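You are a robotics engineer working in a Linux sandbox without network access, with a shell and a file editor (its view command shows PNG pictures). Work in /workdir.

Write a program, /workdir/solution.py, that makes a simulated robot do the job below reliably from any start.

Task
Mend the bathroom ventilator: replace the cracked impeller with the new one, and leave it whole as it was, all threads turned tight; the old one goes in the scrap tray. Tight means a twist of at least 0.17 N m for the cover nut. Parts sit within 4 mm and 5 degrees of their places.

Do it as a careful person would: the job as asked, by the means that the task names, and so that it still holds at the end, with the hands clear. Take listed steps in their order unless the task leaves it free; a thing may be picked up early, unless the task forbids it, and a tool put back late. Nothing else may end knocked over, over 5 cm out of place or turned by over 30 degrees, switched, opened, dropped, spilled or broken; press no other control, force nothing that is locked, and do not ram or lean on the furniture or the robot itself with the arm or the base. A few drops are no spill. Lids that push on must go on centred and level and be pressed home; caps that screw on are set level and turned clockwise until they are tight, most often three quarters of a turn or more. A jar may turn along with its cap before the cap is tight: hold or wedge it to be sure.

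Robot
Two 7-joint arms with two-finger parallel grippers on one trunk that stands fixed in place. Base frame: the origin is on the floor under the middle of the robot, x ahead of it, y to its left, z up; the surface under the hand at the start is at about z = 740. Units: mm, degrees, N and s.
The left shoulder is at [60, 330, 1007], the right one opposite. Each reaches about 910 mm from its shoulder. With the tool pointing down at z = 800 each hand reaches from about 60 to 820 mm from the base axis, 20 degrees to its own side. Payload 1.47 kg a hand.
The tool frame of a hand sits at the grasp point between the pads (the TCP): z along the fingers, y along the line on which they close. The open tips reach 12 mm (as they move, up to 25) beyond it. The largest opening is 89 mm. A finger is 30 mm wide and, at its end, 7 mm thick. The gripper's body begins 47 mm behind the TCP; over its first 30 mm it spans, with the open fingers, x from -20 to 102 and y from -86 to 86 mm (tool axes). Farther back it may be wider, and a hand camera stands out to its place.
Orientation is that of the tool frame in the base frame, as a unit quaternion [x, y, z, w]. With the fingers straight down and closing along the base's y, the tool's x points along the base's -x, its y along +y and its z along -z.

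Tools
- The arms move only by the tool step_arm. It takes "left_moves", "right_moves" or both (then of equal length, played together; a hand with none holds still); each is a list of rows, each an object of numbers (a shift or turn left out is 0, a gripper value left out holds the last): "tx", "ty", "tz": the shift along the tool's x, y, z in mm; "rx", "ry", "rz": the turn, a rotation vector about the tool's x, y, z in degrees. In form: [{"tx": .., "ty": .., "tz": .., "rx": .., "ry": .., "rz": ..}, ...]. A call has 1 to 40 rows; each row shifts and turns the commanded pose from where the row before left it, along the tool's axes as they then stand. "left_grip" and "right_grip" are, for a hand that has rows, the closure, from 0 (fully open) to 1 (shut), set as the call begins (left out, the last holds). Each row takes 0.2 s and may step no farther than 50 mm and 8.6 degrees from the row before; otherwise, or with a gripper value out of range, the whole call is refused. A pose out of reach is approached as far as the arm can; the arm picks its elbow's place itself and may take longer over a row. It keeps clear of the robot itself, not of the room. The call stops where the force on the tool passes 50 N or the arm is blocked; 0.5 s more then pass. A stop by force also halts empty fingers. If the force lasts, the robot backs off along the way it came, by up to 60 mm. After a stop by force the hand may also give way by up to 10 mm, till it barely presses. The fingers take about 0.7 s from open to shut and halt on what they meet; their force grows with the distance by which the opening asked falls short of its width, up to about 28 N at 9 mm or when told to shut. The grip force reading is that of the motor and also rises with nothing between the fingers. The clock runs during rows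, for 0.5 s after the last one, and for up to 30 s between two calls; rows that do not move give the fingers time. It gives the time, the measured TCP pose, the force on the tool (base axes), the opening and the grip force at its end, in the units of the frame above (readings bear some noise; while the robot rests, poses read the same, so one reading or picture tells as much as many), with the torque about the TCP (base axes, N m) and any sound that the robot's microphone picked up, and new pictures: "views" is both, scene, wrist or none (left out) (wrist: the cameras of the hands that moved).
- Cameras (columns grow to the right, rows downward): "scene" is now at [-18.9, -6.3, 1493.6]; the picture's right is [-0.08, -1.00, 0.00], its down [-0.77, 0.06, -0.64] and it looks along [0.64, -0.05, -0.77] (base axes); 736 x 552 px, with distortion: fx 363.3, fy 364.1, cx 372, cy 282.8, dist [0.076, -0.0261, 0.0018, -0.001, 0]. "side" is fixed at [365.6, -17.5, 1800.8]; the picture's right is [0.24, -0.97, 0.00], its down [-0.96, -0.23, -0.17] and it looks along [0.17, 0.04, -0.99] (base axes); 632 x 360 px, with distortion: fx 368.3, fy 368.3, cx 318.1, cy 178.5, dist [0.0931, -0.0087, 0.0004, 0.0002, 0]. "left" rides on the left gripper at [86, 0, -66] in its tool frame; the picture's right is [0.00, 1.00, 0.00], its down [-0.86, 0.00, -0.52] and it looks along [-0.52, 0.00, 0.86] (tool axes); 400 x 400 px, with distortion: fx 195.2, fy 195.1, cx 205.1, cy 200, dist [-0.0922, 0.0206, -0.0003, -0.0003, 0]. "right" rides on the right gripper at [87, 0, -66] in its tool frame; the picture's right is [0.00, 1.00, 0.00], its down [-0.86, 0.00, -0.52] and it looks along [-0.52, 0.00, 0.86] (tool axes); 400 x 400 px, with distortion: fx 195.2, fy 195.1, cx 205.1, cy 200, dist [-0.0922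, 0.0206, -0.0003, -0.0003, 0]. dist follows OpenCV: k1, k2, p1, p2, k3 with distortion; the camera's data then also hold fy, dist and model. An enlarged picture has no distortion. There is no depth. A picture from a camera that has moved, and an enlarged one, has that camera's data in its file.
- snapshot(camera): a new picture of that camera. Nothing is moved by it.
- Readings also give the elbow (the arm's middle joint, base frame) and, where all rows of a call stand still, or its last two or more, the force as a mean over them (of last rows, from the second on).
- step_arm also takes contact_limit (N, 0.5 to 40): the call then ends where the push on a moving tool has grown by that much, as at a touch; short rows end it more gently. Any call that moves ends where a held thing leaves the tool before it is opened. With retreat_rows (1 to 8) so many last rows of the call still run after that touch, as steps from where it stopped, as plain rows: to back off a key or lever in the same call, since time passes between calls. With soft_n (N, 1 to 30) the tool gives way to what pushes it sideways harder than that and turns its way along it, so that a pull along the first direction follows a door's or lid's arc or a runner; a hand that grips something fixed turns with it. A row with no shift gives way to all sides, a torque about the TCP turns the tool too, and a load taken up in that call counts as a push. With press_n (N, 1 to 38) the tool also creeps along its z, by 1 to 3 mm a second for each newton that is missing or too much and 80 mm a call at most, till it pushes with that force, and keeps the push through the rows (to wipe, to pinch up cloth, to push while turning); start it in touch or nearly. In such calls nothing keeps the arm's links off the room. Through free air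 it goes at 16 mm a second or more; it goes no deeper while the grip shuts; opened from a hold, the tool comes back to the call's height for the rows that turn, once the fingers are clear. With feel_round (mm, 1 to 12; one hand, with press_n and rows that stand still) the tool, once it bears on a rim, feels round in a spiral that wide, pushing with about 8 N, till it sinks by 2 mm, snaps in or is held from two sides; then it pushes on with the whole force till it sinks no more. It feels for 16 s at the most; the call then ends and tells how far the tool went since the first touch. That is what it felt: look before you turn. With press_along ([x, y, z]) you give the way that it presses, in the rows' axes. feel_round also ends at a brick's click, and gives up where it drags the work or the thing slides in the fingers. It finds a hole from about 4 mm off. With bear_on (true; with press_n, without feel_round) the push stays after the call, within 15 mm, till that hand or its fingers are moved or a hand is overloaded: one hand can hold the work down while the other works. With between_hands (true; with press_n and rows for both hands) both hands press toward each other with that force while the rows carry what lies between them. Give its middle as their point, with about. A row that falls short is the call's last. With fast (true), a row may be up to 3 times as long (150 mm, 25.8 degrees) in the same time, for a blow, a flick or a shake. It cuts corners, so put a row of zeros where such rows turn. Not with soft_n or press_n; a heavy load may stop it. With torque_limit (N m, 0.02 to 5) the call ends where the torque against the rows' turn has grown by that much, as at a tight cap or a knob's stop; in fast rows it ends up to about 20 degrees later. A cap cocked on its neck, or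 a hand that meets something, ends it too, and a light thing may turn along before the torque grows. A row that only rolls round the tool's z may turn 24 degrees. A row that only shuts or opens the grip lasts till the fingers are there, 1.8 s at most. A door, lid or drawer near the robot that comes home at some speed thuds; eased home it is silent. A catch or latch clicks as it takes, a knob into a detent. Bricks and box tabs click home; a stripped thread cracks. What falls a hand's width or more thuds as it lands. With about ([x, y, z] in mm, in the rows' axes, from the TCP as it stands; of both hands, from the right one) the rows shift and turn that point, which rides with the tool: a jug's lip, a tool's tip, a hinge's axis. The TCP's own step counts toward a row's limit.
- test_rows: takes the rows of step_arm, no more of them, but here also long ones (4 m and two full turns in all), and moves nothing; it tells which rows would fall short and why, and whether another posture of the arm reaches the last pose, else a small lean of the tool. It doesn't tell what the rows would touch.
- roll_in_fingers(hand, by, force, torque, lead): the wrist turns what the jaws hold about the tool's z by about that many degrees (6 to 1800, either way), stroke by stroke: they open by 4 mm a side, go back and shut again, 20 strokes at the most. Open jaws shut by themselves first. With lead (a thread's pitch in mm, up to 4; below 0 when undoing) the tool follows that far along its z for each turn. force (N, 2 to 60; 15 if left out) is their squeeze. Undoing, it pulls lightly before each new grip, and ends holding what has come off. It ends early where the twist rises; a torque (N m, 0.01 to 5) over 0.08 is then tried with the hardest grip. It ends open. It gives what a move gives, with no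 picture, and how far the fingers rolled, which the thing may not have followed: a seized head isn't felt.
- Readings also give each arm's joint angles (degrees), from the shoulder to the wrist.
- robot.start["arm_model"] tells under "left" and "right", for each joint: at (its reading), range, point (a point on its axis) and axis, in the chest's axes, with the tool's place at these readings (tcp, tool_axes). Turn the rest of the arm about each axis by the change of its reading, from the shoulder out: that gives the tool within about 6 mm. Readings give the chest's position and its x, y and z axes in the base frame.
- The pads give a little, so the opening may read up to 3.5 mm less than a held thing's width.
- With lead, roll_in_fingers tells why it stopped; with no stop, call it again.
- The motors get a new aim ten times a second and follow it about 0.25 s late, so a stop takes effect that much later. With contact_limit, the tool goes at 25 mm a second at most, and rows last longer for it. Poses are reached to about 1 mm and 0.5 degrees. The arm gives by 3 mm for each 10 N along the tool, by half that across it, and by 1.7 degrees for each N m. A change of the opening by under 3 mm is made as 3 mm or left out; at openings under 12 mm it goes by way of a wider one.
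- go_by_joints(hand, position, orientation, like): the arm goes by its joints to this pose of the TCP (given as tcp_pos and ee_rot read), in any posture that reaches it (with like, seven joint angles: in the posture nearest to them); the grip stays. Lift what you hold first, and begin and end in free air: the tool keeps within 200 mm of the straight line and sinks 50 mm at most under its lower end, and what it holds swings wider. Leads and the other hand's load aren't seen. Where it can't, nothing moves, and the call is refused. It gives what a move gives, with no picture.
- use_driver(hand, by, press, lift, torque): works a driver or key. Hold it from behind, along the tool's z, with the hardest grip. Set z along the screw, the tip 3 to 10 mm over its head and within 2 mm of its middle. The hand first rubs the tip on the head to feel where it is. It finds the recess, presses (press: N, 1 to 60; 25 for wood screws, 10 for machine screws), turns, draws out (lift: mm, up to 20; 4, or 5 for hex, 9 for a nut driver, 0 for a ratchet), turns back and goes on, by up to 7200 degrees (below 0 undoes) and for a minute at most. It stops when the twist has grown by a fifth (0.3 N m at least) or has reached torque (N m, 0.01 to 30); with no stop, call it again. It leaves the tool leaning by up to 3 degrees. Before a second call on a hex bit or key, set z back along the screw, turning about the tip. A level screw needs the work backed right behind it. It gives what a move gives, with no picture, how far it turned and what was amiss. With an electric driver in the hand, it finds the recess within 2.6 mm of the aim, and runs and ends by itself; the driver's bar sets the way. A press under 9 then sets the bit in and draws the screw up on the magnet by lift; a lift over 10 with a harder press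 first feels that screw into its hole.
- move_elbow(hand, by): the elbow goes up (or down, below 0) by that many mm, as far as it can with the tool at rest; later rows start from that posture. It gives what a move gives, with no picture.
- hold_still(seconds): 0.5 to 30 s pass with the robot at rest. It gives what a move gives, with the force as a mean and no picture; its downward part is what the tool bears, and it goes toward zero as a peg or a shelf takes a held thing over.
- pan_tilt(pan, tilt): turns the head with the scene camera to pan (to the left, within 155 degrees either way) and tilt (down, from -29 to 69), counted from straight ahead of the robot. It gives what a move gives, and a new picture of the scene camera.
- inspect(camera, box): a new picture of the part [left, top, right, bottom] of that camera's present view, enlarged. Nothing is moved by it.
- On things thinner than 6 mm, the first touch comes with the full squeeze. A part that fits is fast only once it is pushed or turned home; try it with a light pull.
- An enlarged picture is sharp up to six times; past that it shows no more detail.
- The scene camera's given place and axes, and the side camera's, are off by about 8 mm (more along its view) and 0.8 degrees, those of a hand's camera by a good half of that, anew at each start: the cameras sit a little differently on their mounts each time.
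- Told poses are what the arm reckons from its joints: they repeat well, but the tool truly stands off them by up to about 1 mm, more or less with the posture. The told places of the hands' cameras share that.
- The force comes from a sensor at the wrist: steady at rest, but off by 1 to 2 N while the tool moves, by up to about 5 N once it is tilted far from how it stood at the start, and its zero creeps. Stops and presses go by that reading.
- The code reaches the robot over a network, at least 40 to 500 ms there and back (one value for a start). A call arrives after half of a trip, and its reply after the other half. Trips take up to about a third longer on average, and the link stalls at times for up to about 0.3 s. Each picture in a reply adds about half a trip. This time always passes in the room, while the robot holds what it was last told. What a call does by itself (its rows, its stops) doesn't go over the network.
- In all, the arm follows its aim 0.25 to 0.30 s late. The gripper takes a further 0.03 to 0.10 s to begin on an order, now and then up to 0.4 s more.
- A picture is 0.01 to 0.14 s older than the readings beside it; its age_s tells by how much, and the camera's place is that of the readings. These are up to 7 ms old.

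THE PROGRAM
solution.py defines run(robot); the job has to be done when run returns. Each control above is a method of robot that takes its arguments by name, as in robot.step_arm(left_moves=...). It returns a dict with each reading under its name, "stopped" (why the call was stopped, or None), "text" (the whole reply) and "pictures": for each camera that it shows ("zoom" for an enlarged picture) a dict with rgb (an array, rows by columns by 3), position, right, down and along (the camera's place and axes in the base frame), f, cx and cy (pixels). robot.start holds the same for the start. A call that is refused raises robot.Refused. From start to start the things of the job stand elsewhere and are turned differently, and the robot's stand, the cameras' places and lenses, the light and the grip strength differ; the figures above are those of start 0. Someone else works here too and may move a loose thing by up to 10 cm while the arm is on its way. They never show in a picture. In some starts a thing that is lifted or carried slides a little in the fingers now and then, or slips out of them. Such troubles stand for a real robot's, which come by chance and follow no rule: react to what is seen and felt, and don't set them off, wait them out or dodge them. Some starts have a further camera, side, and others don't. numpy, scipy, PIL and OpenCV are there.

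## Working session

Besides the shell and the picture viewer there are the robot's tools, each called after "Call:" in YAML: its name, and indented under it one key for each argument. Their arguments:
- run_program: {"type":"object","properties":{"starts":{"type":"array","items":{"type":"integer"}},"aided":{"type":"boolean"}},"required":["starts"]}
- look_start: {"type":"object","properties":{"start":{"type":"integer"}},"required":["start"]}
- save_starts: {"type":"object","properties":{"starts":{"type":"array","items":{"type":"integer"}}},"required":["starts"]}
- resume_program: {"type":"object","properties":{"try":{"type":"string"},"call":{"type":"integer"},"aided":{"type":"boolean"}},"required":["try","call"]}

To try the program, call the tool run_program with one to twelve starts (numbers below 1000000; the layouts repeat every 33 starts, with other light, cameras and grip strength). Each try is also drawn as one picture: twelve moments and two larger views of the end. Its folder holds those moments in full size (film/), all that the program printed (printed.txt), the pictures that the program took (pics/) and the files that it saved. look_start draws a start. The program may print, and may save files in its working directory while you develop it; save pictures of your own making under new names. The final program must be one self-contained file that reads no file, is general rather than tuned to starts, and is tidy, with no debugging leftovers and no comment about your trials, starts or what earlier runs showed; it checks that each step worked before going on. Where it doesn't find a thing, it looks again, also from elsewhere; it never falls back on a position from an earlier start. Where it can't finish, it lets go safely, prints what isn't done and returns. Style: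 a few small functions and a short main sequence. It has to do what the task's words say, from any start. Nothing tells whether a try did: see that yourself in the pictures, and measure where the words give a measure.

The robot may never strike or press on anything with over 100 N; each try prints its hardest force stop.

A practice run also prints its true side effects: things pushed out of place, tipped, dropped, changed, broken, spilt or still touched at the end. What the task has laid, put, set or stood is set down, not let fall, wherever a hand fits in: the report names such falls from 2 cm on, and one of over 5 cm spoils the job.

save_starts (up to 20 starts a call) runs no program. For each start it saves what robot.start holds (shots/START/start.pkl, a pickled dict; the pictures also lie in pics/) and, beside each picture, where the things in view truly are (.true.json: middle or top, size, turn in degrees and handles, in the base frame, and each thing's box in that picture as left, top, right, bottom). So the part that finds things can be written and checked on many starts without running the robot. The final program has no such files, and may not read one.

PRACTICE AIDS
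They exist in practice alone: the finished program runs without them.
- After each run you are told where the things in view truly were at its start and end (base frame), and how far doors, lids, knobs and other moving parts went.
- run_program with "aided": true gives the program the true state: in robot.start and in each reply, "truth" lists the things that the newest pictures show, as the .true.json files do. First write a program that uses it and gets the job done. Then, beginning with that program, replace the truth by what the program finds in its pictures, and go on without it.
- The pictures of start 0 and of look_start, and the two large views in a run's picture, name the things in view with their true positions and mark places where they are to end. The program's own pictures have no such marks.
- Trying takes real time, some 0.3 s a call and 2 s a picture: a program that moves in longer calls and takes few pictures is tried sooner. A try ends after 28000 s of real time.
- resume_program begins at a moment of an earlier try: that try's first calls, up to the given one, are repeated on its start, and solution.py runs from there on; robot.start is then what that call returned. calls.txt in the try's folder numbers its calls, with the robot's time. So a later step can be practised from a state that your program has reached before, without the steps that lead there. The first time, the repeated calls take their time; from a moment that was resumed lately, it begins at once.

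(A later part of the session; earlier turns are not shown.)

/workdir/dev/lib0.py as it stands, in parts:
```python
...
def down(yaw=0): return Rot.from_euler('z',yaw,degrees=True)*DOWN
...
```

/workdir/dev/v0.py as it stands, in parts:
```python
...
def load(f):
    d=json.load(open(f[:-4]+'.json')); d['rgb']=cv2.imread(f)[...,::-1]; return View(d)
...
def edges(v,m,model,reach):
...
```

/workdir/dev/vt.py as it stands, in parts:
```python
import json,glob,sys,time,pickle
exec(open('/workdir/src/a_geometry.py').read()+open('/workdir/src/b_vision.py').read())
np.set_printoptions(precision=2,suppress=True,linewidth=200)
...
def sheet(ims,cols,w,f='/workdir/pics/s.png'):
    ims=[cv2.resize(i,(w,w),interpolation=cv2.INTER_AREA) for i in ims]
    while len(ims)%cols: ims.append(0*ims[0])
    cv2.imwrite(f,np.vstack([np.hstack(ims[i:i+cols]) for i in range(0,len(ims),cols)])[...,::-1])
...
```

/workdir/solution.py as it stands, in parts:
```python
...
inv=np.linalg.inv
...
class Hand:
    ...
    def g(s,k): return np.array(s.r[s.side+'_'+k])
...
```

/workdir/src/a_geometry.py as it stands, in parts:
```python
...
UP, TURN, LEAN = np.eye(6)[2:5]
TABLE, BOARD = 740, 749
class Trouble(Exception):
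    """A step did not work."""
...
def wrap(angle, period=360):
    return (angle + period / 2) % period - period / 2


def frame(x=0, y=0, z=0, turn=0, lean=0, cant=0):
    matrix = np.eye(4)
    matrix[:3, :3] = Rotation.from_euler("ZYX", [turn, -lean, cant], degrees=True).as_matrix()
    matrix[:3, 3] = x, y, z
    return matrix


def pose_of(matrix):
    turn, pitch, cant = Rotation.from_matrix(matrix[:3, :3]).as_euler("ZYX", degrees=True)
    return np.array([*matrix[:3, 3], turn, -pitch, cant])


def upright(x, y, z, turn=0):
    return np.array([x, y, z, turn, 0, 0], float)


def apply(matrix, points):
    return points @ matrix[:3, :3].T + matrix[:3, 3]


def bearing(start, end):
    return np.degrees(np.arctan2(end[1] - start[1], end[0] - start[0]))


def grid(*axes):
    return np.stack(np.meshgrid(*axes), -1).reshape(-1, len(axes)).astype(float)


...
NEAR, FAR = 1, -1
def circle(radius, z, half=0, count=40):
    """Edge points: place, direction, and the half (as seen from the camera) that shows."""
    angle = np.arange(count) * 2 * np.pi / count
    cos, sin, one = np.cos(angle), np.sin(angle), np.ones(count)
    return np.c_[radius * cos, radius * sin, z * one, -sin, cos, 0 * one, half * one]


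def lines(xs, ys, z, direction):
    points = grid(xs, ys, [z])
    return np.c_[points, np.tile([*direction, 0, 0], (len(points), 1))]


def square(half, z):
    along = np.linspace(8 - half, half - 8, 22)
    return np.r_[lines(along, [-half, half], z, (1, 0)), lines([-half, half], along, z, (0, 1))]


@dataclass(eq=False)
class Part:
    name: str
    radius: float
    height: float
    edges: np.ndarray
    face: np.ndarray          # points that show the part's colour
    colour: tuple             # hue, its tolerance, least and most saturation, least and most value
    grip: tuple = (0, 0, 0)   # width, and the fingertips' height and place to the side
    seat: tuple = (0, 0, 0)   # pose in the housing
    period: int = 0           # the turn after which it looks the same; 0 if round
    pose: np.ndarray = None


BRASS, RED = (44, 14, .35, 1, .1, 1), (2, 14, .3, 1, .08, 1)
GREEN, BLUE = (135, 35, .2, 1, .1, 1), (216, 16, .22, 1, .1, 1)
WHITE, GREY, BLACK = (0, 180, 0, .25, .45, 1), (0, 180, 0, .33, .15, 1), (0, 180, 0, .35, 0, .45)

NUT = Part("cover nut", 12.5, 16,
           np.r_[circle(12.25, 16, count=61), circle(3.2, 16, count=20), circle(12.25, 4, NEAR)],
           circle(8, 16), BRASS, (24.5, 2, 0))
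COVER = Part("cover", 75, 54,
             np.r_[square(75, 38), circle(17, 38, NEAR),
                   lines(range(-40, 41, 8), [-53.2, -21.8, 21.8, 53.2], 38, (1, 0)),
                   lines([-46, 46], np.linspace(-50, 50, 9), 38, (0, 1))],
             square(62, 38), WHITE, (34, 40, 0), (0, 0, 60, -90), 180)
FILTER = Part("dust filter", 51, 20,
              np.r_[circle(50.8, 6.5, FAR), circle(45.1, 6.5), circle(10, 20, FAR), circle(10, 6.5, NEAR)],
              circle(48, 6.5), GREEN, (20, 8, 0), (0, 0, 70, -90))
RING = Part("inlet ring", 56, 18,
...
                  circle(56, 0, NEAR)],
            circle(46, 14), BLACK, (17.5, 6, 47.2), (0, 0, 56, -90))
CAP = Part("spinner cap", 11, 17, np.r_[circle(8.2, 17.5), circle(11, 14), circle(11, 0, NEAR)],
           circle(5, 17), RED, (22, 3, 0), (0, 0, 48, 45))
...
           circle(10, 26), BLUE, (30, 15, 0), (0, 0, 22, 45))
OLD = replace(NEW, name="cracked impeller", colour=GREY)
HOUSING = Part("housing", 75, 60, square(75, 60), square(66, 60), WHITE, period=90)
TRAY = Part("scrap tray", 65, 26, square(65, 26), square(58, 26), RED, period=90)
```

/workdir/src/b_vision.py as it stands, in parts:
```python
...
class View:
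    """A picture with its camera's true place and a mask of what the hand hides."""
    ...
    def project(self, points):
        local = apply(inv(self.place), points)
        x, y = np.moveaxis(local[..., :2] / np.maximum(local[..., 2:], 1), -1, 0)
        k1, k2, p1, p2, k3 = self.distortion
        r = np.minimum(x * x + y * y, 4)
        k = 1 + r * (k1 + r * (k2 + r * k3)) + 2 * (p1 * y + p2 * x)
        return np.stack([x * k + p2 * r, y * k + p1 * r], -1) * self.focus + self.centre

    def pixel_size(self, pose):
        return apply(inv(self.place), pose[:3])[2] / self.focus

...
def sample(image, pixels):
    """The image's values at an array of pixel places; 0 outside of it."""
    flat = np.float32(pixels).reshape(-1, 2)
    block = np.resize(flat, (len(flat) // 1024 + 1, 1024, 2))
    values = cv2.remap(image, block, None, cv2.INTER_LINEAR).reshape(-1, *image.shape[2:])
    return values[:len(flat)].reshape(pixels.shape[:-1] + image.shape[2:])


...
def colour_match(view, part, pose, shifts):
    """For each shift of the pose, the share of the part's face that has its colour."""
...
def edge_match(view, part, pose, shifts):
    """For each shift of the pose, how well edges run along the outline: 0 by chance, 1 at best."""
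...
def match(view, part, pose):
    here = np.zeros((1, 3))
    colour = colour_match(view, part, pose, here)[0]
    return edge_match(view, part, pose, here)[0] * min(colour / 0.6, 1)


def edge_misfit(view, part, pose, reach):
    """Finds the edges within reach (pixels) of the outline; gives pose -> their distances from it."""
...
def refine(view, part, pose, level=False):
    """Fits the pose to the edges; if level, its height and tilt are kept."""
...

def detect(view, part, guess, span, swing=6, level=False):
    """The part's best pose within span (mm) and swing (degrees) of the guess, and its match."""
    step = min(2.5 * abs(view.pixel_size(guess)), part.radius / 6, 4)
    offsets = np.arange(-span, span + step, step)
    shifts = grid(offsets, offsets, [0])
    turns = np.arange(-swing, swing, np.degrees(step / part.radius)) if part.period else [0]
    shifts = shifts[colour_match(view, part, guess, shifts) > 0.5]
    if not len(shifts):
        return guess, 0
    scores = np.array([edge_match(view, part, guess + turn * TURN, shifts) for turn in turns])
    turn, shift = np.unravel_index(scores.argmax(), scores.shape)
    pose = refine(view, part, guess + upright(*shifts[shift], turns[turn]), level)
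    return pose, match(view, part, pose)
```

View /workdir/pics/s.png

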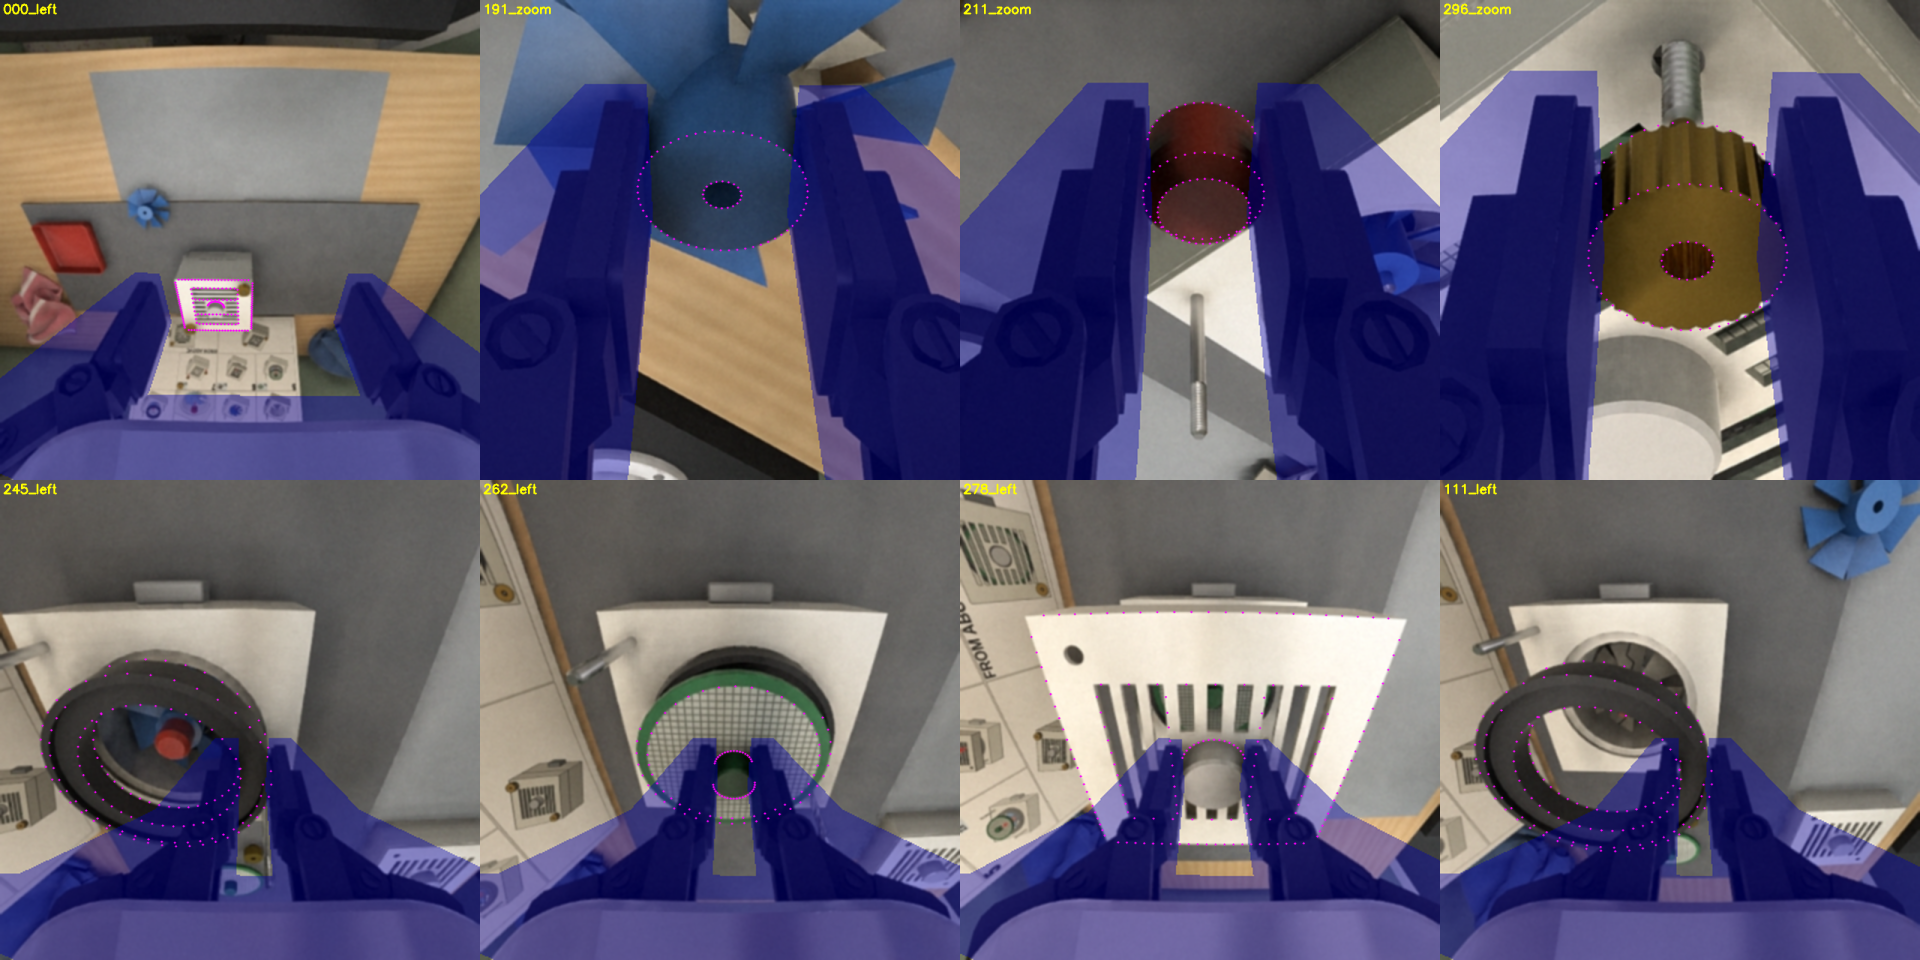

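```bash
cd /workdir && head -3 runs/013_start0/printed.txt | cut -c1-200; python3 - <<'E'
import json,glob,pickle
for n in (0,3,9,13,14):
    T={}
    for f in glob.glob(f'shots/{n}/pics/*.true.json'):
        for t in json.load(open(f))['things']: T[t['name']]=t
    print(n,[t['centre'] for k,t in T.items() if 'door' in k], pickle.load(open(f'shots/{n}/start.pkl','rb'))['right_elbow'])
E
cat dev/e7.py | head -12
python3 - <<'E'
s=open('/workdir/src/a_geometry.py').read()
i=s.index('@dataclass')
s=s[:i]+'''@dataclass(eq=False)
class Part:
    name: str
    radius: float
    height: float
    edges: np.ndarray
    face: np.ndarray          # points that show the part's colour
    colour: tuple             # hue, its spread, least and most saturation, least and most value
    width: float = 0          # between the fingers
    grip: tuple = (0, 0, 0)   # where the fingertips go
    seat: tuple = (0, 0, 0)   # its pose in the housing
    proud: float = 2          # how far above its seat it may stand when merely set on
    period: int = 0           # the turn after which it looks the same; 0 if it is round
    pose: np.ndarray = None


BRASS, RED = (44, 16, 0.3, 1, 0.1, 1), (2, 14, 0.3, 1, 0.06, 1)
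GREEN, BLUE = (135, 40, 0.2, 1, 0.08, 1), (216, 18, 0.2, 1, 0.08, 1)
WHITE, GREY, BLACK = (0, 180, 0, 0.27, 0.4, 1), (0, 180, 0, 0.35, 0.1, 1), (0, 180, 0, 0.4, 0, 0.5)

NUT = Part("cover nut", 12.5, 16,
           np.r_[circle(12.25, 16, count=61), circle(3.2, 16, count=20), circle(12.25, 4, NEAR)],
           circle(8, 16), BRASS, 24.5, (0, 0, 2.5), proud=8.5)
COVER = Part("cover", 75, 54,
             np.r_[square(75, 38), circle(17, 38, NEAR),
                   lines(range(-40, 41, 8), [-53.2, -21.8, 21.8, 53.2], 38, (1, 0)),
                   lines([-46, 46], np.linspace(-50, 50, 9), 38, (0, 1))],
             square(62, 38), WHITE, 34, (0, 0, 40), (0, 0, 60, -90), period=180)
FILTER = Part("dust filter", 51, 20,
              np.r_[circle(50.8, 6.5, FAR), circle(45.1, 6.5), circle(10, 20, FAR),
                    circle(10, 6.5, NEAR)],
              circle(48, 6.5), GREEN, 20, (0, 0, 8.5), (0, 0, 70, -90))
RING = Part("inlet ring", 56, 18,
            np.r_[circle(56, 18), circle(52, 18, FAR), circle(41, 14), circle(41, 0, FAR),
                  circle(56, 0, NEAR)],
            circle(46, 14), BLACK, 17.5, (0, -47.2, 6), (0, 0, 56, -90))
CAP = Part("spinner cap", 11, 17.5, np.r_[circle(8.2, 17.5), circle(11, 14), circle(11, 0, NEAR)],
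           circle(5, 17.5), RED, 22, (0, 0, 3), (0, 0, 48, 45), proud=5)
NEW = Part("new impeller", 45, 26, np.r_[circle(15, 26, count=60), circle(3.4, 26, count=20)],
           circle(10, 26), BLUE, 30, (0, 0, 15), (0, 0, 22, 45))
OLD = replace(NEW, name="cracked impeller", colour=GREY)
HOUSING = Part("housing", 75, 60, square(75, 60), square(66, 60), WHITE, period=90)
TRAY = Part("scrap tray", 65, 26, square(65, 26), square(58, 26), RED, period=90)


'''
open('/workdir/src/a_geometry.py','w').write(s)
s=open('/workdir/src/b_vision.py').read()
i=s.index('def detect')
s=s[:i]+'''def detect(view, part, guess, span=12, swing=6):
    """The part's best pose within span (mm) and swing (degrees) of the guess, and its match."""
    extent = part.edges[:, 0].max()
    step = min(2.5 * max(view.pixel_size(guess), 0.1), extent / 5, 4)
    offsets = np.arange(-span, span + step, step)
    shifts = grid(offsets, offsets, [0])
    shifts = shifts[colour_match(view, part, guess, shifts) > 0.5]
    if not len(shifts):
        return guess, 0
    turns = np.arange(-swing, swing, np.degrees(step / extent)) if part.period else [0]
    scores = np.array([edge_match(view, part, guess + turn * TURN, shifts) for turn in turns])
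    turn, shift = np.unravel_index(scores.argmax(), scores.shape)
    level = refine(view, part, guess + upright(*shifts[shift], turns[turn]), level=True)
    free = refine(view, part, refine(view, part, level))
    change = abs(free - level)
    pose = level if change[2] < 2.5 and change[4:].max() < 50 / extent else free
    return pose, match(view, part, pose)


def calibrate(views, cover):
    """How the camera sits on its mount, and the cover's pose, from several views of the cover."""
    level = views[0][1]
    misfits = [edge_misfit(view, cover, pose, 2) for view, pose in views]

    def residuals(unknown):
        for view, _ in views:
            view.place = view.told @ frame(*unknown[:6])
        pose = upright(unknown[6], unknown[7], BOARD + cover.seat[2], unknown[8])
        return np.concatenate([misfit(pose) for misfit in misfits] + [unknown[3:6]])

    fit = least_squares(residuals, np.r_[np.zeros(6), level[[0, 1, 3]]], loss="soft_l1", f_scale=0.3)
    if np.median(abs(fit.fun)) > 0.7:
        raise Trouble("the views of the cover do not agree")
    return fit.x[:6], upright(*fit.x[6:8], BOARD + cover.seat[2], fit.x[8])


'''
open('/workdir/src/b_vision.py','w').write(s)
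E
cat > src/c_hand.py <<'E'
# ---------------------------------------------------------------- hands

TCP = frame(z=24, cant=180)
FULL_WIDTH = 88.8
CLEAR = BOARD + 135      # carrying height, over the studs
REACH = 700              # from the shoulder to the wrist, seen from above
WRIST = 247              # from the wrist to the fingertips


class Hand:
    """One arm. Its poses are those of the part that it holds or is about to grasp."""

    def __init__(self, robot, side):
        self.robot, self.side, self.reply = robot, side, robot.start
        self.sign = 1 if side == "left" else -1
        self.shoulder = np.array([60, 330 * self.sign])
        self.mount = np.zeros(6)
        self.part = None
        self.heard = ""
        self.set_hold(np.eye(4))

    def read(self, name):
        return np.array(self.reply[f"{self.side}_{name}"])

    def tips(self):
        tool = frame(*self.read("tcp_pos"))
        tool[:3, :3] = Rotation.from_quat(self.read("ee_rot")).as_matrix()
        return tool @ inv(TCP)

    def pose(self):
        pose = pose_of(self.tips() @ inv(self.hold))
        wrist = self.heading(pose) + self.sign * self.read("joint angles")[6]
        pose[3] = wrist + wrap(pose[3] - wrist)
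        return pose

    def set_hold(self, hold):
        """Sets the fingertips' frame within the frame of the part."""
        self.hold = hold
        self.aim = self.pose()

    def heading(self, pose):
        return bearing(self.shoulder, pose)

    def overreach(self, pose):
        return norm(pose[:2] - self.shoulder) - REACH

    def rows(self, start, goal, step, turn_step):
        """The rows of step_arm that lead straight from one pose to another."""
        change = goal - start
        on_axis = np.allclose((frame(0, 0, 0, *start[3:]) @ self.hold)[:2, 2:], 0)
        if not (on_axis and np.allclose(change[[0, 1, 4, 5]], 0)):
            turn_step = min(turn_step, 8.5)
        count = int(max(norm(change[:3]) / step, abs(change[3:]).sum() / turn_step)) + 1
        tools = [frame(*pose) @ self.hold @ TCP for pose in np.linspace(start, goal, count + 1)]
        for before, after in zip(tools, tools[1:]):
            row = inv(before) @ after
            values = np.r_[row[:3, 3], Rotation.from_matrix(row[:3, :3]).as_rotvec(degrees=True)]
            yield dict(zip(("tx", "ty", "tz", "rx", "ry", "rz"), values.round(5).tolist()))

    def move(self, *goals, step=36, turn_step=23.9, width=None, loaded=False, **options):
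        """Goes through the goals; tells if it was stopped. Under load it goes on from its last aim."""
        if width is not None:
            options[f"{self.side}_grip"] = 1 - width / FULL_WIDTH
        path = [self.aim if loaded else self.pose(), *goals]
        rows = [row for a, b in zip(path, goals) for row in self.rows(a, b, step, turn_step)]
        for first in range(0, len(rows), 40):
            self.reply = self.robot.step_arm(**{f"{self.side}_moves": rows[first:first + 40]}, **options)
            self.heard += "".join(line for line in self.reply["text"].splitlines() if "heard" in line)
            if self.reply["stopped"]:
                break
        self.aim = self.pose() if self.reply["stopped"] else goals[-1]
        if self.part and not self.grips(self.part):
            part, self.part = self.part, None
            part.pose = upright(*self.aim[:2], BOARD, self.aim[3])
            raise Trouble(f"the {part.name} slipped out of the fingers")
        return bool(self.reply["stopped"])

    def grips(self, part):
        return abs(self.read("gripper_width") - part.width) < 5

    def travel(self, goal, width=None):
        """Goes to the goal through free air."""
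        goal, heading = np.array(goal), self.heading(goal)
        goal[3] = heading + wrap(goal[3] - heading)
        path = [goal]
        if norm((goal - self.aim)[[0, 1, 3, 4]]) > 15:
            path = [p + (CLEAR - p[2]) * UP for p in (self.aim, goal) if p[2] < CLEAR - 2] + path
        self.move(*path, width=width)
        if abs(self.pose() - goal).max() > 3 and not self.reply["stopped"]:
            self.move(goal)
        if abs(self.pose() - goal).max() > 4:
            raise Trouble(f"the {self.side} hand did not get to {goal[:3].round()}")

    def lower(self, goal, force=4):
        """Goes down to the goal gently; tells if it touched something."""
        return self.move(self.aim, goal, step=3.5, contact_limit=force)

    def release(self, rise):
        width, self.part = min(self.read("gripper_width") + 16, FULL_WIDTH), None
        self.move(self.aim, width=float(width), loaded=True)
        self.move(self.aim + 8 * UP, self.aim + rise * UP, loaded=True)

    def hidden(self):
        """Corners of the hand's own parts, and of what it holds."""
        half = self.read("gripper_width") / 2
        tip = 12.5 * ((half - 7) / 37.5) ** 2
        finger = np.r_[grid([0, 17], [half, half + 11], [tip - 2]),
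                       grid([0, 18], [half, half + 18], [tip + 45])]
        link = np.r_[finger[-4:], grid([0, 15], [half + 5, half + 35], [70])]
        shapes = [finger, link, finger * [1, -1, 1], link * [1, -1, 1], grid([-20, 35], [-55, 55], [77])]
        shapes = [apply(self.tips(), shape) for shape in shapes]
        return shapes + ([hull(self.part, self.pose())] if self.part else [])

    def look(self, ignore=()):
        picture = self.robot.snapshot(camera=self.side)["pictures"][self.side]
        return View(picture, self.mount, [*self.hidden(), *ignore])

    def look_closely(self, part, pose):
        """An enlarged view of the part's expected place."""
        camera = View(self.robot.start["pictures"][self.side], self.mount)
        camera.place = self.tips() @ inv(Hand(self.robot, self.side).tips()) @ camera.place
        half = min((1.2 * part.edges[:, 0].max() + 25) / camera.pixel_size(pose), 200)
        middle = np.clip(camera.project(pose[:3] + [0, 0, part.height]), half, 400 - half)
        box = np.r_[middle - half, middle + half].round().astype(int).tolist()
        picture = self.robot.inspect(camera=self.side, box=box)["pictures"]["zoom"]
        return View(picture, self.mount, self.hidden()[:5])


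def hull(part, pose):
    outline = square if part.period else circle
    size = part.radius + 2
    return apply(frame(*pose), np.r_[outline(size, 0), outline(size, part.face[0, 2])][:, :3])


E
cat > src/d_job.py <<'E'
# ---------------------------------------------------------------- the job

FOUND = 0.5              # the least match of a part that counts as seen
THREAD = 6               # mm of thread, at 1 mm a turn
TIGHT = 0.33             # N m; the reading is unsteady, so this lies well over the 0.17 asked for
LOOKOUTS = [(560, 120), (440, 240), (520, -30), (560, 380)]
RIGHT_REST = upright(330, -280, 1000, 135)


class Job:
    def __init__(self, robot):
        self.hand, self.helper = Hand(robot, "left"), Hand(robot, "right")
        self.nuts = [replace(NUT, name="near cover nut", seat=(-59, 59, 98, 0)),
                     replace(NUT, name="far cover nut", seat=(59, -59, 98, 0))]
        self.cover, self.filter, self.ring, self.cap, self.old, self.new, self.housing, self.tray = (
            replace(part) for part in (COVER, FILTER, RING, CAP, OLD, NEW, HOUSING, TRAY))
        self.fitted = {*self.nuts, self.cover, self.filter, self.ring, self.cap, self.old}

    def seat_of(self, part):
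        return pose_of(frame(*self.housing.pose) @ frame(*part.seat))

    def is_seated(self, part):
        offset = part.pose - self.seat_of(part)
        return norm(offset[:2]) < 4 and -3 < offset[2] < part.proud + 1 and norm(offset[4:]) < 5

    # ------------------------------------------------------------ finding

    def guesses(self, part):
        """Where the part may be: where it last was, then wherever it shows from some lookout."""
        last, lookouts = part.pose, [(*place, 1060) for place in LOOKOUTS]
        turn = (*part.seat, 0)[3] if last is None else last[3]
        levels = [BOARD + part.seat[2]] if part in self.fitted else [BOARD, TABLE]
        if last is not None:
            yield last
            lookouts.insert(0, (*np.clip(last[:2], (380, -30), (620, 420)), 980))
        twins = [hull(nut, nut.pose) for nut in self.nuts if part in self.nuts and nut is not part]
        for place in lookouts:
            self.hand.travel(upright(*place, self.hand.heading(place) - 150))
            view = self.hand.look(twins)
            seen = [detect(view, part, upright(*place[:2], z, turn), 400, part.period / 2) for z in levels]
            pose, score = max(seen, key=lambda result: result[1])
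            if score > 0.7 * FOUND:
                yield upright(*pose[:2], min(levels, key=lambda z: abs(z - pose[2])), pose[3])
        raise Trouble(f"the {part.name} is not to be seen")

    def sight(self, part, turn, back=55):
        """Measures a large part's pose from beside it, whatever the hand holds."""
        for guess in self.guesses(part):
            self.hand.travel(pose_of(frame(*guess[:2], CLEAR + 15, turn) @ frame(-back)))
            pose, score = detect(self.hand.look(), part, guess, 25)
            if score > FOUND:
                part.pose = pose
                return

    def sight_ventilator(self, turn):
        if self.cover in self.fitted:
            self.sight(self.cover, turn)
            self.follow_cover()
        else:
            self.sight(self.housing, turn, 160 if self.hand.part is self.cover else 55)

    def follow_cover(self):
        self.housing.pose = pose_of(frame(*self.cover.pose) @ inv(frame(*self.cover.seat)))

    def survey(self):
        """Finds the ventilator, and learns from views round it how the camera is mounted."""
        hand, views = self.hand, []
        self.helper.travel(RIGHT_REST, width=0)
        self.sight(self.cover, -135)
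        for turn, side, back, z in ((-135, 0, 0, 30), (-60, 50, 50, 15), (30, -50, 50, 50), (110, 0, 0, 15)):
            hand.travel(pose_of(frame(*self.cover.pose[:2], CLEAR + z, turn) @ frame(-back, side)))
            view = hand.look()
            pose, score = detect(view, self.cover, self.cover.pose, 25)
            if score > FOUND:
                views.append((view, refine(view, self.cover, pose)))
        if len(views) < 3:
            raise Trouble("the cover does not show from all sides")
        hand.mount, self.cover.pose = calibrate(views, self.cover)
        self.follow_cover()
        for part in self.fitted:
            part.pose = self.seat_of(part)

    def facing(self, part, pose):
        """A pose of the part that looks the same but is turned to suit the arm."""
        heading, turn = self.hand.heading(pose), pose[3]
        if part not in self.fitted and self.hand.overreach(pose) > 0:
            turn = heading
        elif part not in self.fitted and 20 < abs(pose - self.housing.pose)[:2].max() < 180:
            turn = bearing(self.housing.pose, pose)
        change = heading + np.clip(wrap(turn - heading), -155, 155) - pose[3]
        if part.period:
            change -= wrap(change, part.period)
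        return pose_of(frame(*pose) @ frame(turn=change))

    def locate(self, part, goal=None):
        """Measures the part's pose from close above, with the hand ready to bring it to the goal."""
        hand = self.hand
        for guess in self.guesses(part):
            beyond = max(hand.overreach(pose) for pose in (guess, goal) if pose is not None)
            lean = np.arcsin(np.clip((beyond + 10) / WRIST, 0.375, 0.55)) if beyond > 0 else 0
            hand.set_hold(frame(*part.grip) @ frame(z=12 * np.tan(lean), lean=np.degrees(lean)))
            guess = self.facing(part, guess)
            hand.travel(guess + 50 * UP, width=part.width + 16)
            if self.measure(part, guess):
                return

    def measure(self, part, guess):
        pose, score = detect(self.hand.look_closely(part, guess), part, guess, 18)
        if score > FOUND:
            part.pose = pose
        return score > FOUND

    def free_place(self, part):
        """A place near the ventilator where the picture shows bare, flat ground all round."""
        x, y = self.housing.pose[:2]
        lookout = x - 210, y + 150
        self.hand.set_hold(np.eye(4))
        self.hand.travel(upright(*lookout, 1090, self.hand.heading(lookout) - 155))
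        view = self.hand.look()
        xs, ys = np.arange(-400, 140, 2), np.arange(-130, 440, 2)
        offsets = grid(xs, ys)
        pixels = view.project(grid(x + xs, y + ys, [BOARD]))
        slopes = sample(view.slopes, pixels)
        bare = (slopes[:, 0] + slopes[:, 2] < 0.03 ** 2) & (sample(view.clear, pixels) > 0)
        bare = np.pad(np.uint8(bare).reshape(len(ys), len(xs)), 1)
        room = 2 * cv2.distanceTransform(bare, cv2.DIST_C, 3)[1:-1, 1:-1].ravel()
        spare = room - max(part.radius + 14, 38 - part.grip[1])
        places = offsets + (x, y)
        usable = (spare > 0) & (abs(offsets).max(1) > 190) & (places[:, 0] > 330)
        usable &= norm(places - self.hand.shoulder, axis=1) < REACH - 30
        if not usable.any():
            raise Trouble(f"there is no room for the {part.name}")
        best = np.where(usable, norm(offsets, axis=1) + 2 * spare, np.inf).argmin()
        return upright(*places[best], BOARD, part.seat[3])

    # ------------------------------------------------------------ handling

    def straddle(self, part):
        """Brings the open fingers down round the part."""
        self.hand.travel(part.pose + (part.height - part.grip[2] + 6) * UP)
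        if self.hand.lower(np.r_[part.pose[:3], self.hand.aim[3:]]) and self.hand.aim[2] > part.pose[2] + 3:
            self.hand.move(self.hand.aim + 30 * UP)
            raise Trouble(f"the fingers met something at the {part.name}")

    def grasp(self, part):
        self.straddle(part)
        self.hand.move(self.hand.aim, width=0)
        if not self.hand.grips(part):
            self.hand.release(40)
            raise Trouble(f"the fingers missed the {part.name}")

    def lift(self, part):
        """Lifts the gripped part without force, up to carrying height."""
        hand = self.hand
        hand.part = part
        if hand.move(hand.aim + 25 * UP, step=5, contact_limit=7, loaded=True):
            hand.lower(hand.aim - 25 * UP, 8)
            hand.release(40)
            raise Trouble(f"the {part.name} is stuck")
        self.fitted.discard(part)
        hand.move(hand.aim + max(CLEAR - hand.aim[2], 0) * UP)

    def check_hold(self, part):
        """Looks at how the part sits in the fingers, and keeps the part at the hand's aim."""
        hand, aim = self.hand, self.hand.aim
        if self.measure(part, hand.pose()):
            hand.set_hold(inv(frame(*part.pose)) @ hand.tips())
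        hand.move(aim)

    def set_down(self, part, place):
        hand = self.hand
        hand.travel(place + 35 * UP)
        self.check_hold(part)
        if not hand.lower(hand.aim - 55 * UP, 3) or hand.aim[2] > place[2] + 6:
            hand.move(hand.aim + 60 * UP)
            raise Trouble(f"the {part.name} found no flat ground")
        part.pose = hand.pose()
        hand.release(50)

    # ------------------------------------------------------------ nuts

    def strokes(self, nut, way):
        """Yields the first and last pose of stroke after stroke; way is 1 to undo, -1 to do up."""
        hand = self.hand
        self.sight_ventilator(0)
        nut.pose = np.r_[self.seat_of(nut)[:2], nut.pose[2], 0, 0, 0]
        self.locate(nut)
        nut.seat = (*apply(inv(frame(*self.housing.pose)), nut.pose[:3])[:2], *nut.seat[2:])
        self.straddle(nut)
        beyond, swing = hand.overreach(nut.pose), WRIST * -hand.hold[0, 2]
        sweep = 2 * np.degrees(np.arccos(np.clip(beyond / swing, 0.35, 0.9))) if swing else 310
        z = nut.pose[2]
        for count in range(int(360 * (THREAD + 4) / sweep)):
            turn = hand.heading(nut.pose) - way * sweep / 2
            first = upright(*self.seat_of(nut)[:2], z, turn)
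            hand.move(np.r_[first[:3], hand.aim[3], 0, 0], first, width=nut.width + 12, loaded=True)
            if count % round(330 / sweep) == 0:
                pose, score = detect(hand.look(), self.cover, self.cover.pose, 8)
                if score > FOUND:
                    self.cover.pose = pose
                    self.follow_cover()
                first = upright(*self.seat_of(nut)[:2], z, turn)
                hand.move(first)
            z = np.clip(z + way * sweep / 360, BOARD + nut.seat[2], BOARD + nut.seat[2] + THREAD)
            nut.pose = upright(*first[:2], z)
            yield first, nut.pose + (turn + way * sweep) * TURN
            if not hand.grips(nut):
                break
        hand.release(40)
        raise Trouble(f"the {nut.name} does not follow its thread")

    def unscrew(self, nut):
        hand = self.hand
        for first, last in self.strokes(nut, 1):
            hand.move(first, last, width=0)
            if last[2] >= BOARD + nut.seat[2] + THREAD and hand.grips(nut):
                if not hand.move(last + 6 * UP, step=1.2, contact_limit=2.5, loaded=True):
                    return

    def tighten(self, nut):
        hand, snug = self.hand, False
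        for first, last in self.strokes(nut, -1):
            if not snug:
                snug = hand.move(first, last, width=0, torque_limit=0.15)
                continue
            hand.move(first, width=0)
            if hand.move(first - 50 * TURN, turn_step=3.5, torque_limit=TIGHT, loaded=True):
                break
        hand.release(50)
        if not self.measure(nut, self.seat_of(nut)) or nut.pose[2] > self.seat_of(nut)[2] + 3:
            raise Trouble(f"the {nut.name} is not down on the cover")

    # ------------------------------------------------------------ cap

    def pull_off(self, cap):
        """Pulls the gripped cap off its shaft while the other hand holds the housing down."""
        helper = self.helper
        corner = pose_of(frame(*self.housing.pose) @ frame(-44, -44, 60, 135, 0, -38))
        aside = corner + upright(-70, -70, 80)
        try:
            helper.travel(aside)
            helper.move(corner + 15 * UP)
            if not helper.lower(corner - 6 * UP):
                raise Trouble("the right hand did not reach the housing")
            helper.move(*[helper.aim] * 3, press_n=30, bear_on=True)
            self.hand.move(self.hand.aim + 35 * UP, step=2.5, loaded=True)
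        finally:
            helper.move(helper.aim + 35 * UP, loaded=True)
            helper.move(aside, RIGHT_REST)

    def press_home(self, cap):
        hand = self.hand
        self.locate(cap)
        hand.set_hold(frame(z=cap.height))
        hand.travel(cap.pose + 12 * UP, width=0)
        touched = hand.lower(hand.aim - 18 * UP)
        for force in (20, 28, 38):
            if touched and "snap" not in hand.heard:
                hand.move(*[hand.aim] * 3, press_n=force, loaded=True)
        hand.move(hand.aim + 45 * UP, step=12, loaded=True)
        if "snap" not in hand.heard:
            raise Trouble("the cap did not snap home")

    # ------------------------------------------------------------ steps

    def pick_up(self, part, goal):
        if self.hand.part is part:
            return
        if part in self.fitted and part in self.nuts:
            self.unscrew(part)
        else:
            if part in self.fitted:
                self.sight_ventilator(part.seat[3])
                part.pose = self.seat_of(part)
            self.locate(part, goal)
            self.grasp(part)
            if part in self.fitted and part is self.cap:
                self.pull_off(part)
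        self.lift(part)

    def take_off(self, part):
        place = self.free_place(part)
        self.pick_up(part, place)
        self.set_down(part, place)
        part.pose = upright(*part.pose[:2], BOARD if part.pose[2] > BOARD - 4.5 else TABLE, part.pose[3])

    def scrap(self, part):
        if self.tray.pose is None:
            self.tray.pose = next(self.guesses(self.tray))
        self.pick_up(part, self.tray.pose)
        turn = self.hand.heading(self.tray.pose)
        self.sight(self.tray, turn, 90)
        self.set_down(part, upright(*self.tray.pose[:3], turn) + 4 * UP)
        self.sight(self.tray, turn)
        if not self.measure(part, part.pose) or norm((part.pose - self.tray.pose)[:3]) > 25:
            raise Trouble(f"the {part.name} is not in the tray")

    def put_on(self, part):
        hand = self.hand
        self.pick_up(part, self.seat_of(part))
        self.sight_ventilator(self.seat_of(part)[3])
        seat = self.seat_of(part)
        hand.travel(seat + 45 * UP)
        self.check_hold(part)
        hand.heard = ""
        if not hand.lower(seat - 5 * UP, 6) or hand.aim[2] > seat[2] + part.proud:
            hand.move(seat + 45 * UP, step=10)
            raise Trouble(f"the {part.name} did not go into its seat")
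        part.pose = seat + (THREAD if part in self.nuts else 0) * UP
        hand.release(50)
        if not (self.measure(part, part.pose) and self.is_seated(part)):
            raise Trouble(f"the {part.name} does not sit right")
        self.fitted.add(part)

    def stand_clear(self):
        """Sets down what the hand still holds, and takes it away from the work."""
        hand = self.hand
        if hand.part:
            self.take_off(hand.part)
        hand.release(40)
        hand.set_hold(np.eye(4))
        hand.travel(upright(420, 250, 1060, -90))


def attempt(step, *parts, tries=4):
    """Runs a step until it works; tells if it did."""
    for _ in range(tries):
        try:
            step(*parts)
            return True
        except Trouble as trouble:
            print(f"{step.__name__}: {trouble}")
    return False


def run(robot):
    job = Job(robot)
    stack = [job.cover, job.filter, job.ring]
    steps = [(job.survey,)]
    steps += [(job.take_off, part) for part in [*job.nuts, *stack, job.cap]]
    steps += [(job.scrap, job.old), (job.put_on, job.new), (job.put_on, job.cap), (job.press_home, job.cap)]
    steps += [(job.put_on, part) for part in reversed(stack)]
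    steps += [(step, nut) for nut in job.nuts for step in (job.put_on, job.tighten)]
    while steps and attempt(*steps[0]):
        steps.pop(0)
    attempt(job.stand_clear)
    for step, *parts in steps:
        print("not done:", step.__name__.replace("_", " "), *(part.name for part in parts))
E
cat > dev/debug.py <<'E'


# ---- development logging
import time as _t, pickle as _p, traceback as _tb
_L=open('log.txt','w',buffering=1);_S={'n':0,'truth':[],'t0':_t.time(),'pic':0}
_f=lambda v,n=1:' '.join('%.*f'%(n,x) for x in np.ravel(v))
def _log(*a): print(*a,file=_L)
class _R:
    def __init__(s,r): s._r=r; s.start=r.start; s.Refused=r.Refused
    def __getattr__(s,k):
        def call(**a):
            _S['n']+=1; r=getattr(s._r,k)(**a)
            if r.get('pictures'): _S['truth']=r.get('truth',[]); _S['pic']=_S['n']
            return r
        return call
_move=Hand.move
def _m(s,*g,**k):
    try: return _move(s,*g,**k)
    finally:
        r=s.reply; extra=[l[:150] for l in r['text'].split('\n') if l and not l.startswith(('left_','right_','left joints','right joints','stopped','chest','head','clock','stops so'))]
        who=[x.name for x in _tb.extract_stack()[-4:-1] if x.name not in('w','attempt')]
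        _log('M',_S['n'],'%.0f'%r['clock'],s.side[0],'/'.join(who[-2:]),'@',_f(s.pose(),1),'|e',_f((s.pose()-g[-1])[:4]),'|F',_f(s.read('contact_force')),'|T',_f(s.read('wrist_torque')[2],2),'|w',s.read('gripper_width'),(r['stopped'] or '')[8:75],extra or '')
Hand.move=_m
_detect=detect
_N={'cover':'louvred cover','housing':'ventilator housing','near cover nut':'cover nut','far cover nut':'cover nut'}
def detect(view,part,guess,*a,**k):
    t=_t.time();pose,score=_detect(view,part,guess,*a,**k);t=_t.time()-t
    T=[x for x in _S['truth'] if x['name']==_N.get(part.name,part.name)];tr=''
    if T:
        x=min(T,key=lambda x:norm(np.array(x['centre'])-pose[:3]));mid=apply(frame(*pose),np.array([0,0,part.height/2]))
        tr='|true '+_f(x['centre'],0)+' tilt %s yaw %s err '%(x['tilt'],x['yaw'])+_f(mid-x['centre'])
    _log('D',_S['pic'],part.name,'%.2f'%score,_f(pose),'|d',_f(pose-guess),'|free',_f(refine(view,part,pose)-pose) if score else '',tr,'%.1fs'%t)
    _p.dump((view.place,view.clear,part.name,guess,a,k,pose,_S['truth']),open('d%03d.pkl'%_S['pic'],'wb'))
    return pose,score
_cal=calibrate
def calibrate(*a):
    r=_cal(*a);_log('C',_f(r[0],2),_f(r[1],2));return r
_attempt=attempt
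def attempt(step,*parts,**k):
    job=step.__self__
    _log('S',_S['n'],step.__name__,[p.name for p in parts],'real %.0f'%(_t.time()-_S['t0']))
    every=[*job.nuts,job.cover,job.filter,job.ring,job.cap,job.old,job.new,job.housing,job.tray]
    key=step.__name__+''.join(p.name for p in parts)
    if _S.get('resume'):
        st=_S['resume']
        if st['key']!=key: return True
        _S['resume']=None;job.hand.mount=st['mount'];job.fitted=set()
        for p in every:
            p.pose,p.seat,f=st['parts'][p.name]
            if f: job.fitted.add(p)
    if _S.get('until')==key: _S['over']=True
    if _S.get('over'): return True
    _p.dump(dict(key=key,mount=job.hand.mount,parts={p.name:(p.pose,p.seat,p in job.fitted) for p in every}),open('state%03d.pkl'%_S['n'],'wb'))
    def w(*a):
        try: step(*a)
        except Trouble as e: _log('X',_S['n'],e); raise
    w.__name__=step.__name__
    return _attempt(w,*parts,**k)
_run=run
RESUME=None;UNTIL=None
def run(robot):
    if RESUME: _S['resume']=_p.load(open(RESUME,'rb'));_S['n']=int(RESUME[-7:-4])
    _S['until']=UNTIL
    _run(_R(robot));_log('END real %.0f'%(_t.time()-_S['t0']))
E
cat > dev/b.sh <<'E'
#!/bin/bash
# build solution.py with logging; args: [state file to resume] [step key to stop at]
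cd /workdir; cat src/*.py dev/debug.py > solution.py
[ -n "$1" ] && echo "RESUME='/workdir/$1'" >> solution.py
[ -n "$2" ] && echo "UNTIL='$2'" >> solution.py
python3 -m py_compile solution.py
E
chmod +x dev/b.sh; dev/b.sh
```

```text
rightpark 1.9 @ 329.4 -290.1 999.3 135.0 |e -0.6 -0.1 -0.7 |F 0.0 -0.1 0.1 |T -0.01 0.01 0.01 |w 88.8  
[ -80.  -412.  1255.9] [  26.2  -42.9  -13.   142.7   -9.    79.5 -116.7]
view 4.7 @ 644.5 89.4 949.2 -172.4 |e -0.5 -0.6 -0.8 |F -0.4 0.0 -0.3 |T 0.00 -0.05 0.01 |w 88.8  
0 [[242.0, -496.0, 1132.0], [242.0, -496.0, 1007.0], [512.0, -496.0, 1132.0]] [10.2, -391.1, 1294.1]
3 [[292.0, -446.0, 1132.0], [292.0, -446.0, 1007.0], [562.0, -446.0, 1132.0]] [49.0, -349.9, 1304.0]
9 [[512.0, -546.0, 1007.0], [512.0, -546.0, 1132.0], [242.0, -546.0, 1007.0]] [29.0, -417.2, 1290.0]
13 [[292.0, -496.0, 1007.0], [562.0, -496.0, 1007.0], [292.0, -496.0, 1132.0], [562.0, -496.0, 1132.0]] [40.0, -403.0, 1295.0]
14 [[242.0, -446.0, 1132.0], [512.0, -446.0, 1132.0], [242.0, -446.0, 1007.0]] [2.0, -348.1, 1298.0]
def run(robot):
    H=Hand(robot,'left');G=Hand(robot,'right')
    r=robot.snapshot(camera='left')
    c=np.array(truth(r,'spinner cap')[0]['centre']);c[2]=0
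    H.move(c+UP*900,pose(c+UP*900,225),pose(c+UP*825,225),width=38);H.settle()
    H.move(c+UP*800,contact_limit=4)
    H.rest(width=0,tag='grip')
    for d in (4,4,8,-8,-8,-8,-8,16): H.play([H.aim+[0,0,0,d,0,0]]*3,tag='turn')
    showtruth(robot.snapshot(camera='left'),'cap','cracked','housing')
    tilt=30*np.array([.707,-.707])
    G.move(pose(c+[-90,-90,900],-45,tilt),pose(c+[-50,-50,825],-45,tilt),width=0,tag='R')
    G.move(c+[-50,-50,800],contact_limit=4,tag='R')
```

```bash
cd /workdir && cat > dev/all.py <<'E'
from vt import *
exec(open('/workdir/src/c_hand.py').read()+open('/workdir/src/d_job.py').read())
class Fake:
    def __init__(s,n): s.start=pickle.load(open(f'/workdir/shots/{n}/start.pkl','rb'))
    def snapshot(s,camera): return s.start
E
cat > dev/t5.py <<'E'
from all import *
ims=[]
for n in range(20):
    h=Hand(Fake(n),'left');v=h.look();T={}
    for f in glob.glob(f'/workdir/shots/{n}/pics/*.true.json'):
        for t in json.load(open(f))['things']: T[t['name']]=t
    out=[]
    for part,z,turn,tr in ((COVER,809,-90,T['louvred cover']['centre']),(NEW,749,0,T['new impeller']['centre']),(TRAY,749,0,T['scrap']['top'])):
        t=time.time();p,s=detect(v,part,upright(500,100,z,turn),400,part.period/2)
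        out.append('%.2f %s %.0f %.1fs'%(s,np.round(p[:2]-tr[:2]),p[2],time.time()-t))
    print(n,h.aim[3].round(),*out,sep=' | ')
    if n in(1,7,15,19): ims.append(np.uint8(v.rgb*((v.slopes[...,0]+v.slopes[...,2]<.03**2)&(v.clear>0))[...,None]))
sheet(ims,4,400)
E
cd dev; python3 t5.py
```

```text
0 | -180.0 | 0.85 [-4.  5.] 809 9.7s | 0.87 [-2.  7.] 749 0.1s | 0.90 [-1.  4.] 740 0.2s
1 | -180.0 | 0.79 [-9. -1.] 809 10.8s | 0.75 [57. 11.] 622 0.2s | 0.79 [-15.  26.] 749 0.2s
2 | -180.0 | 0.74 [-1. -4.] 813 12.0s | 0.45 [58.  6.] 676 0.2s | 0.92 [ 3. -6.] 750 0.2s
3 | -180.0 | 0.81 [-5. -3.] 813 7.3s | 0.93 [-3. -1.] 744 0.1s | 0.88 [-6. -2.] 750 0.3s
4 | -180.0 | 0.81 [-1.  6.] 810 11.4s | 0.87 [2. 9.] 749 0.1s | 0.87 [2. 9.] 742 0.2s
5 | -180.0 | 0.80 [-0. -2.] 809 9.4s | 0.90 [ 1. -2.] 749 0.1s | 0.93 [-19.  24.] 768 0.4s
6 | -180.0 | 0.80 [-3. -3.] 806 6.6s | 0.88 [-2. -7.] 745 0.1s | 0.90 [-4.  0.] 749 0.4s
7 | -180.0 | 0.84 [2. 7.] 801 9.3s | 0.87 [5. 3.] 739 0.2s | 0.94 [7. 5.] 739 0.3s
8 | -180.0 | 0.74 [-5.  3.] 819 7.7s | 0.85 [ 1. -4.] 749 0.1s | 0.50 [ 2. 20.] 749 0.2s
9 | -180.0 | 0.84 [-2. -1.] 808 10.4s | 0.90 [ 1. -4.] 746 0.2s | 0.90 [-1. -0.] 747 0.2s
10 | -180.0 | 0.82 [-4. -5.] 809 12.7s | 0.84 [-3. -3.] 749 0.2s | 0.90 [-6. -5.] 746 0.2s
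11 | -180.0 | 0.79 [-7. -3.] 814 6.3s | 0.87 [-2. -5.] 749 0.1s | 0.87 [-8.  1.] 754 0.2s
12 | -180.0 | 0.85 [-4. -5.] 809 14.2s | 0.49 [26. 32.] 750 0.1s | 0.00 [-27. 244.] 749 0.1s
13 | -180.0 | 0.70 [-5.  4.] 817 5.6s | 0.83 [ 1. -1.] 749 0.1s | 0.91 [1. 0.] 749 0.3s
14 | -180.0 | 0.80 [-4.  1.] 813 6.9s | 0.90 [ 0. -1.] 749 0.1s | 0.88 [-11.  13.] 762 0.2s
15 | -180.0 | 0.83 [ 2. -3.] 798 5.1s | 0.84 [ 5. -7.] 736 0.1s | 0.87 [ 2. -2.] 737 0.3s
16 | -180.0 | 0.67 [0. 6.] 802 7.3s | 0.69 [-2.  7.] 749 0.1s | 0.88 [-1. 10.] 740 0.4s
17 | -180.0 | 0.84 [-3. -2.] 820 12.3s | 0.94 [-0. -2.] 761 0.1s | 0.89 [-1. -3.] 757 0.3s
18 | -180.0 | 0.82 [ 3. -4.] 809 10.0s | 0.92 [ 3. -2.] 742 0.1s | 0.91 [-1. -1.] 749 0.3s
19 | -180.0 | 0.80 [ 0. -1.] 814 4.9s | 0.85 [ 3. -6.] 747 0.1s | 0.89 [ 3. -2.] 748 0.2s
```

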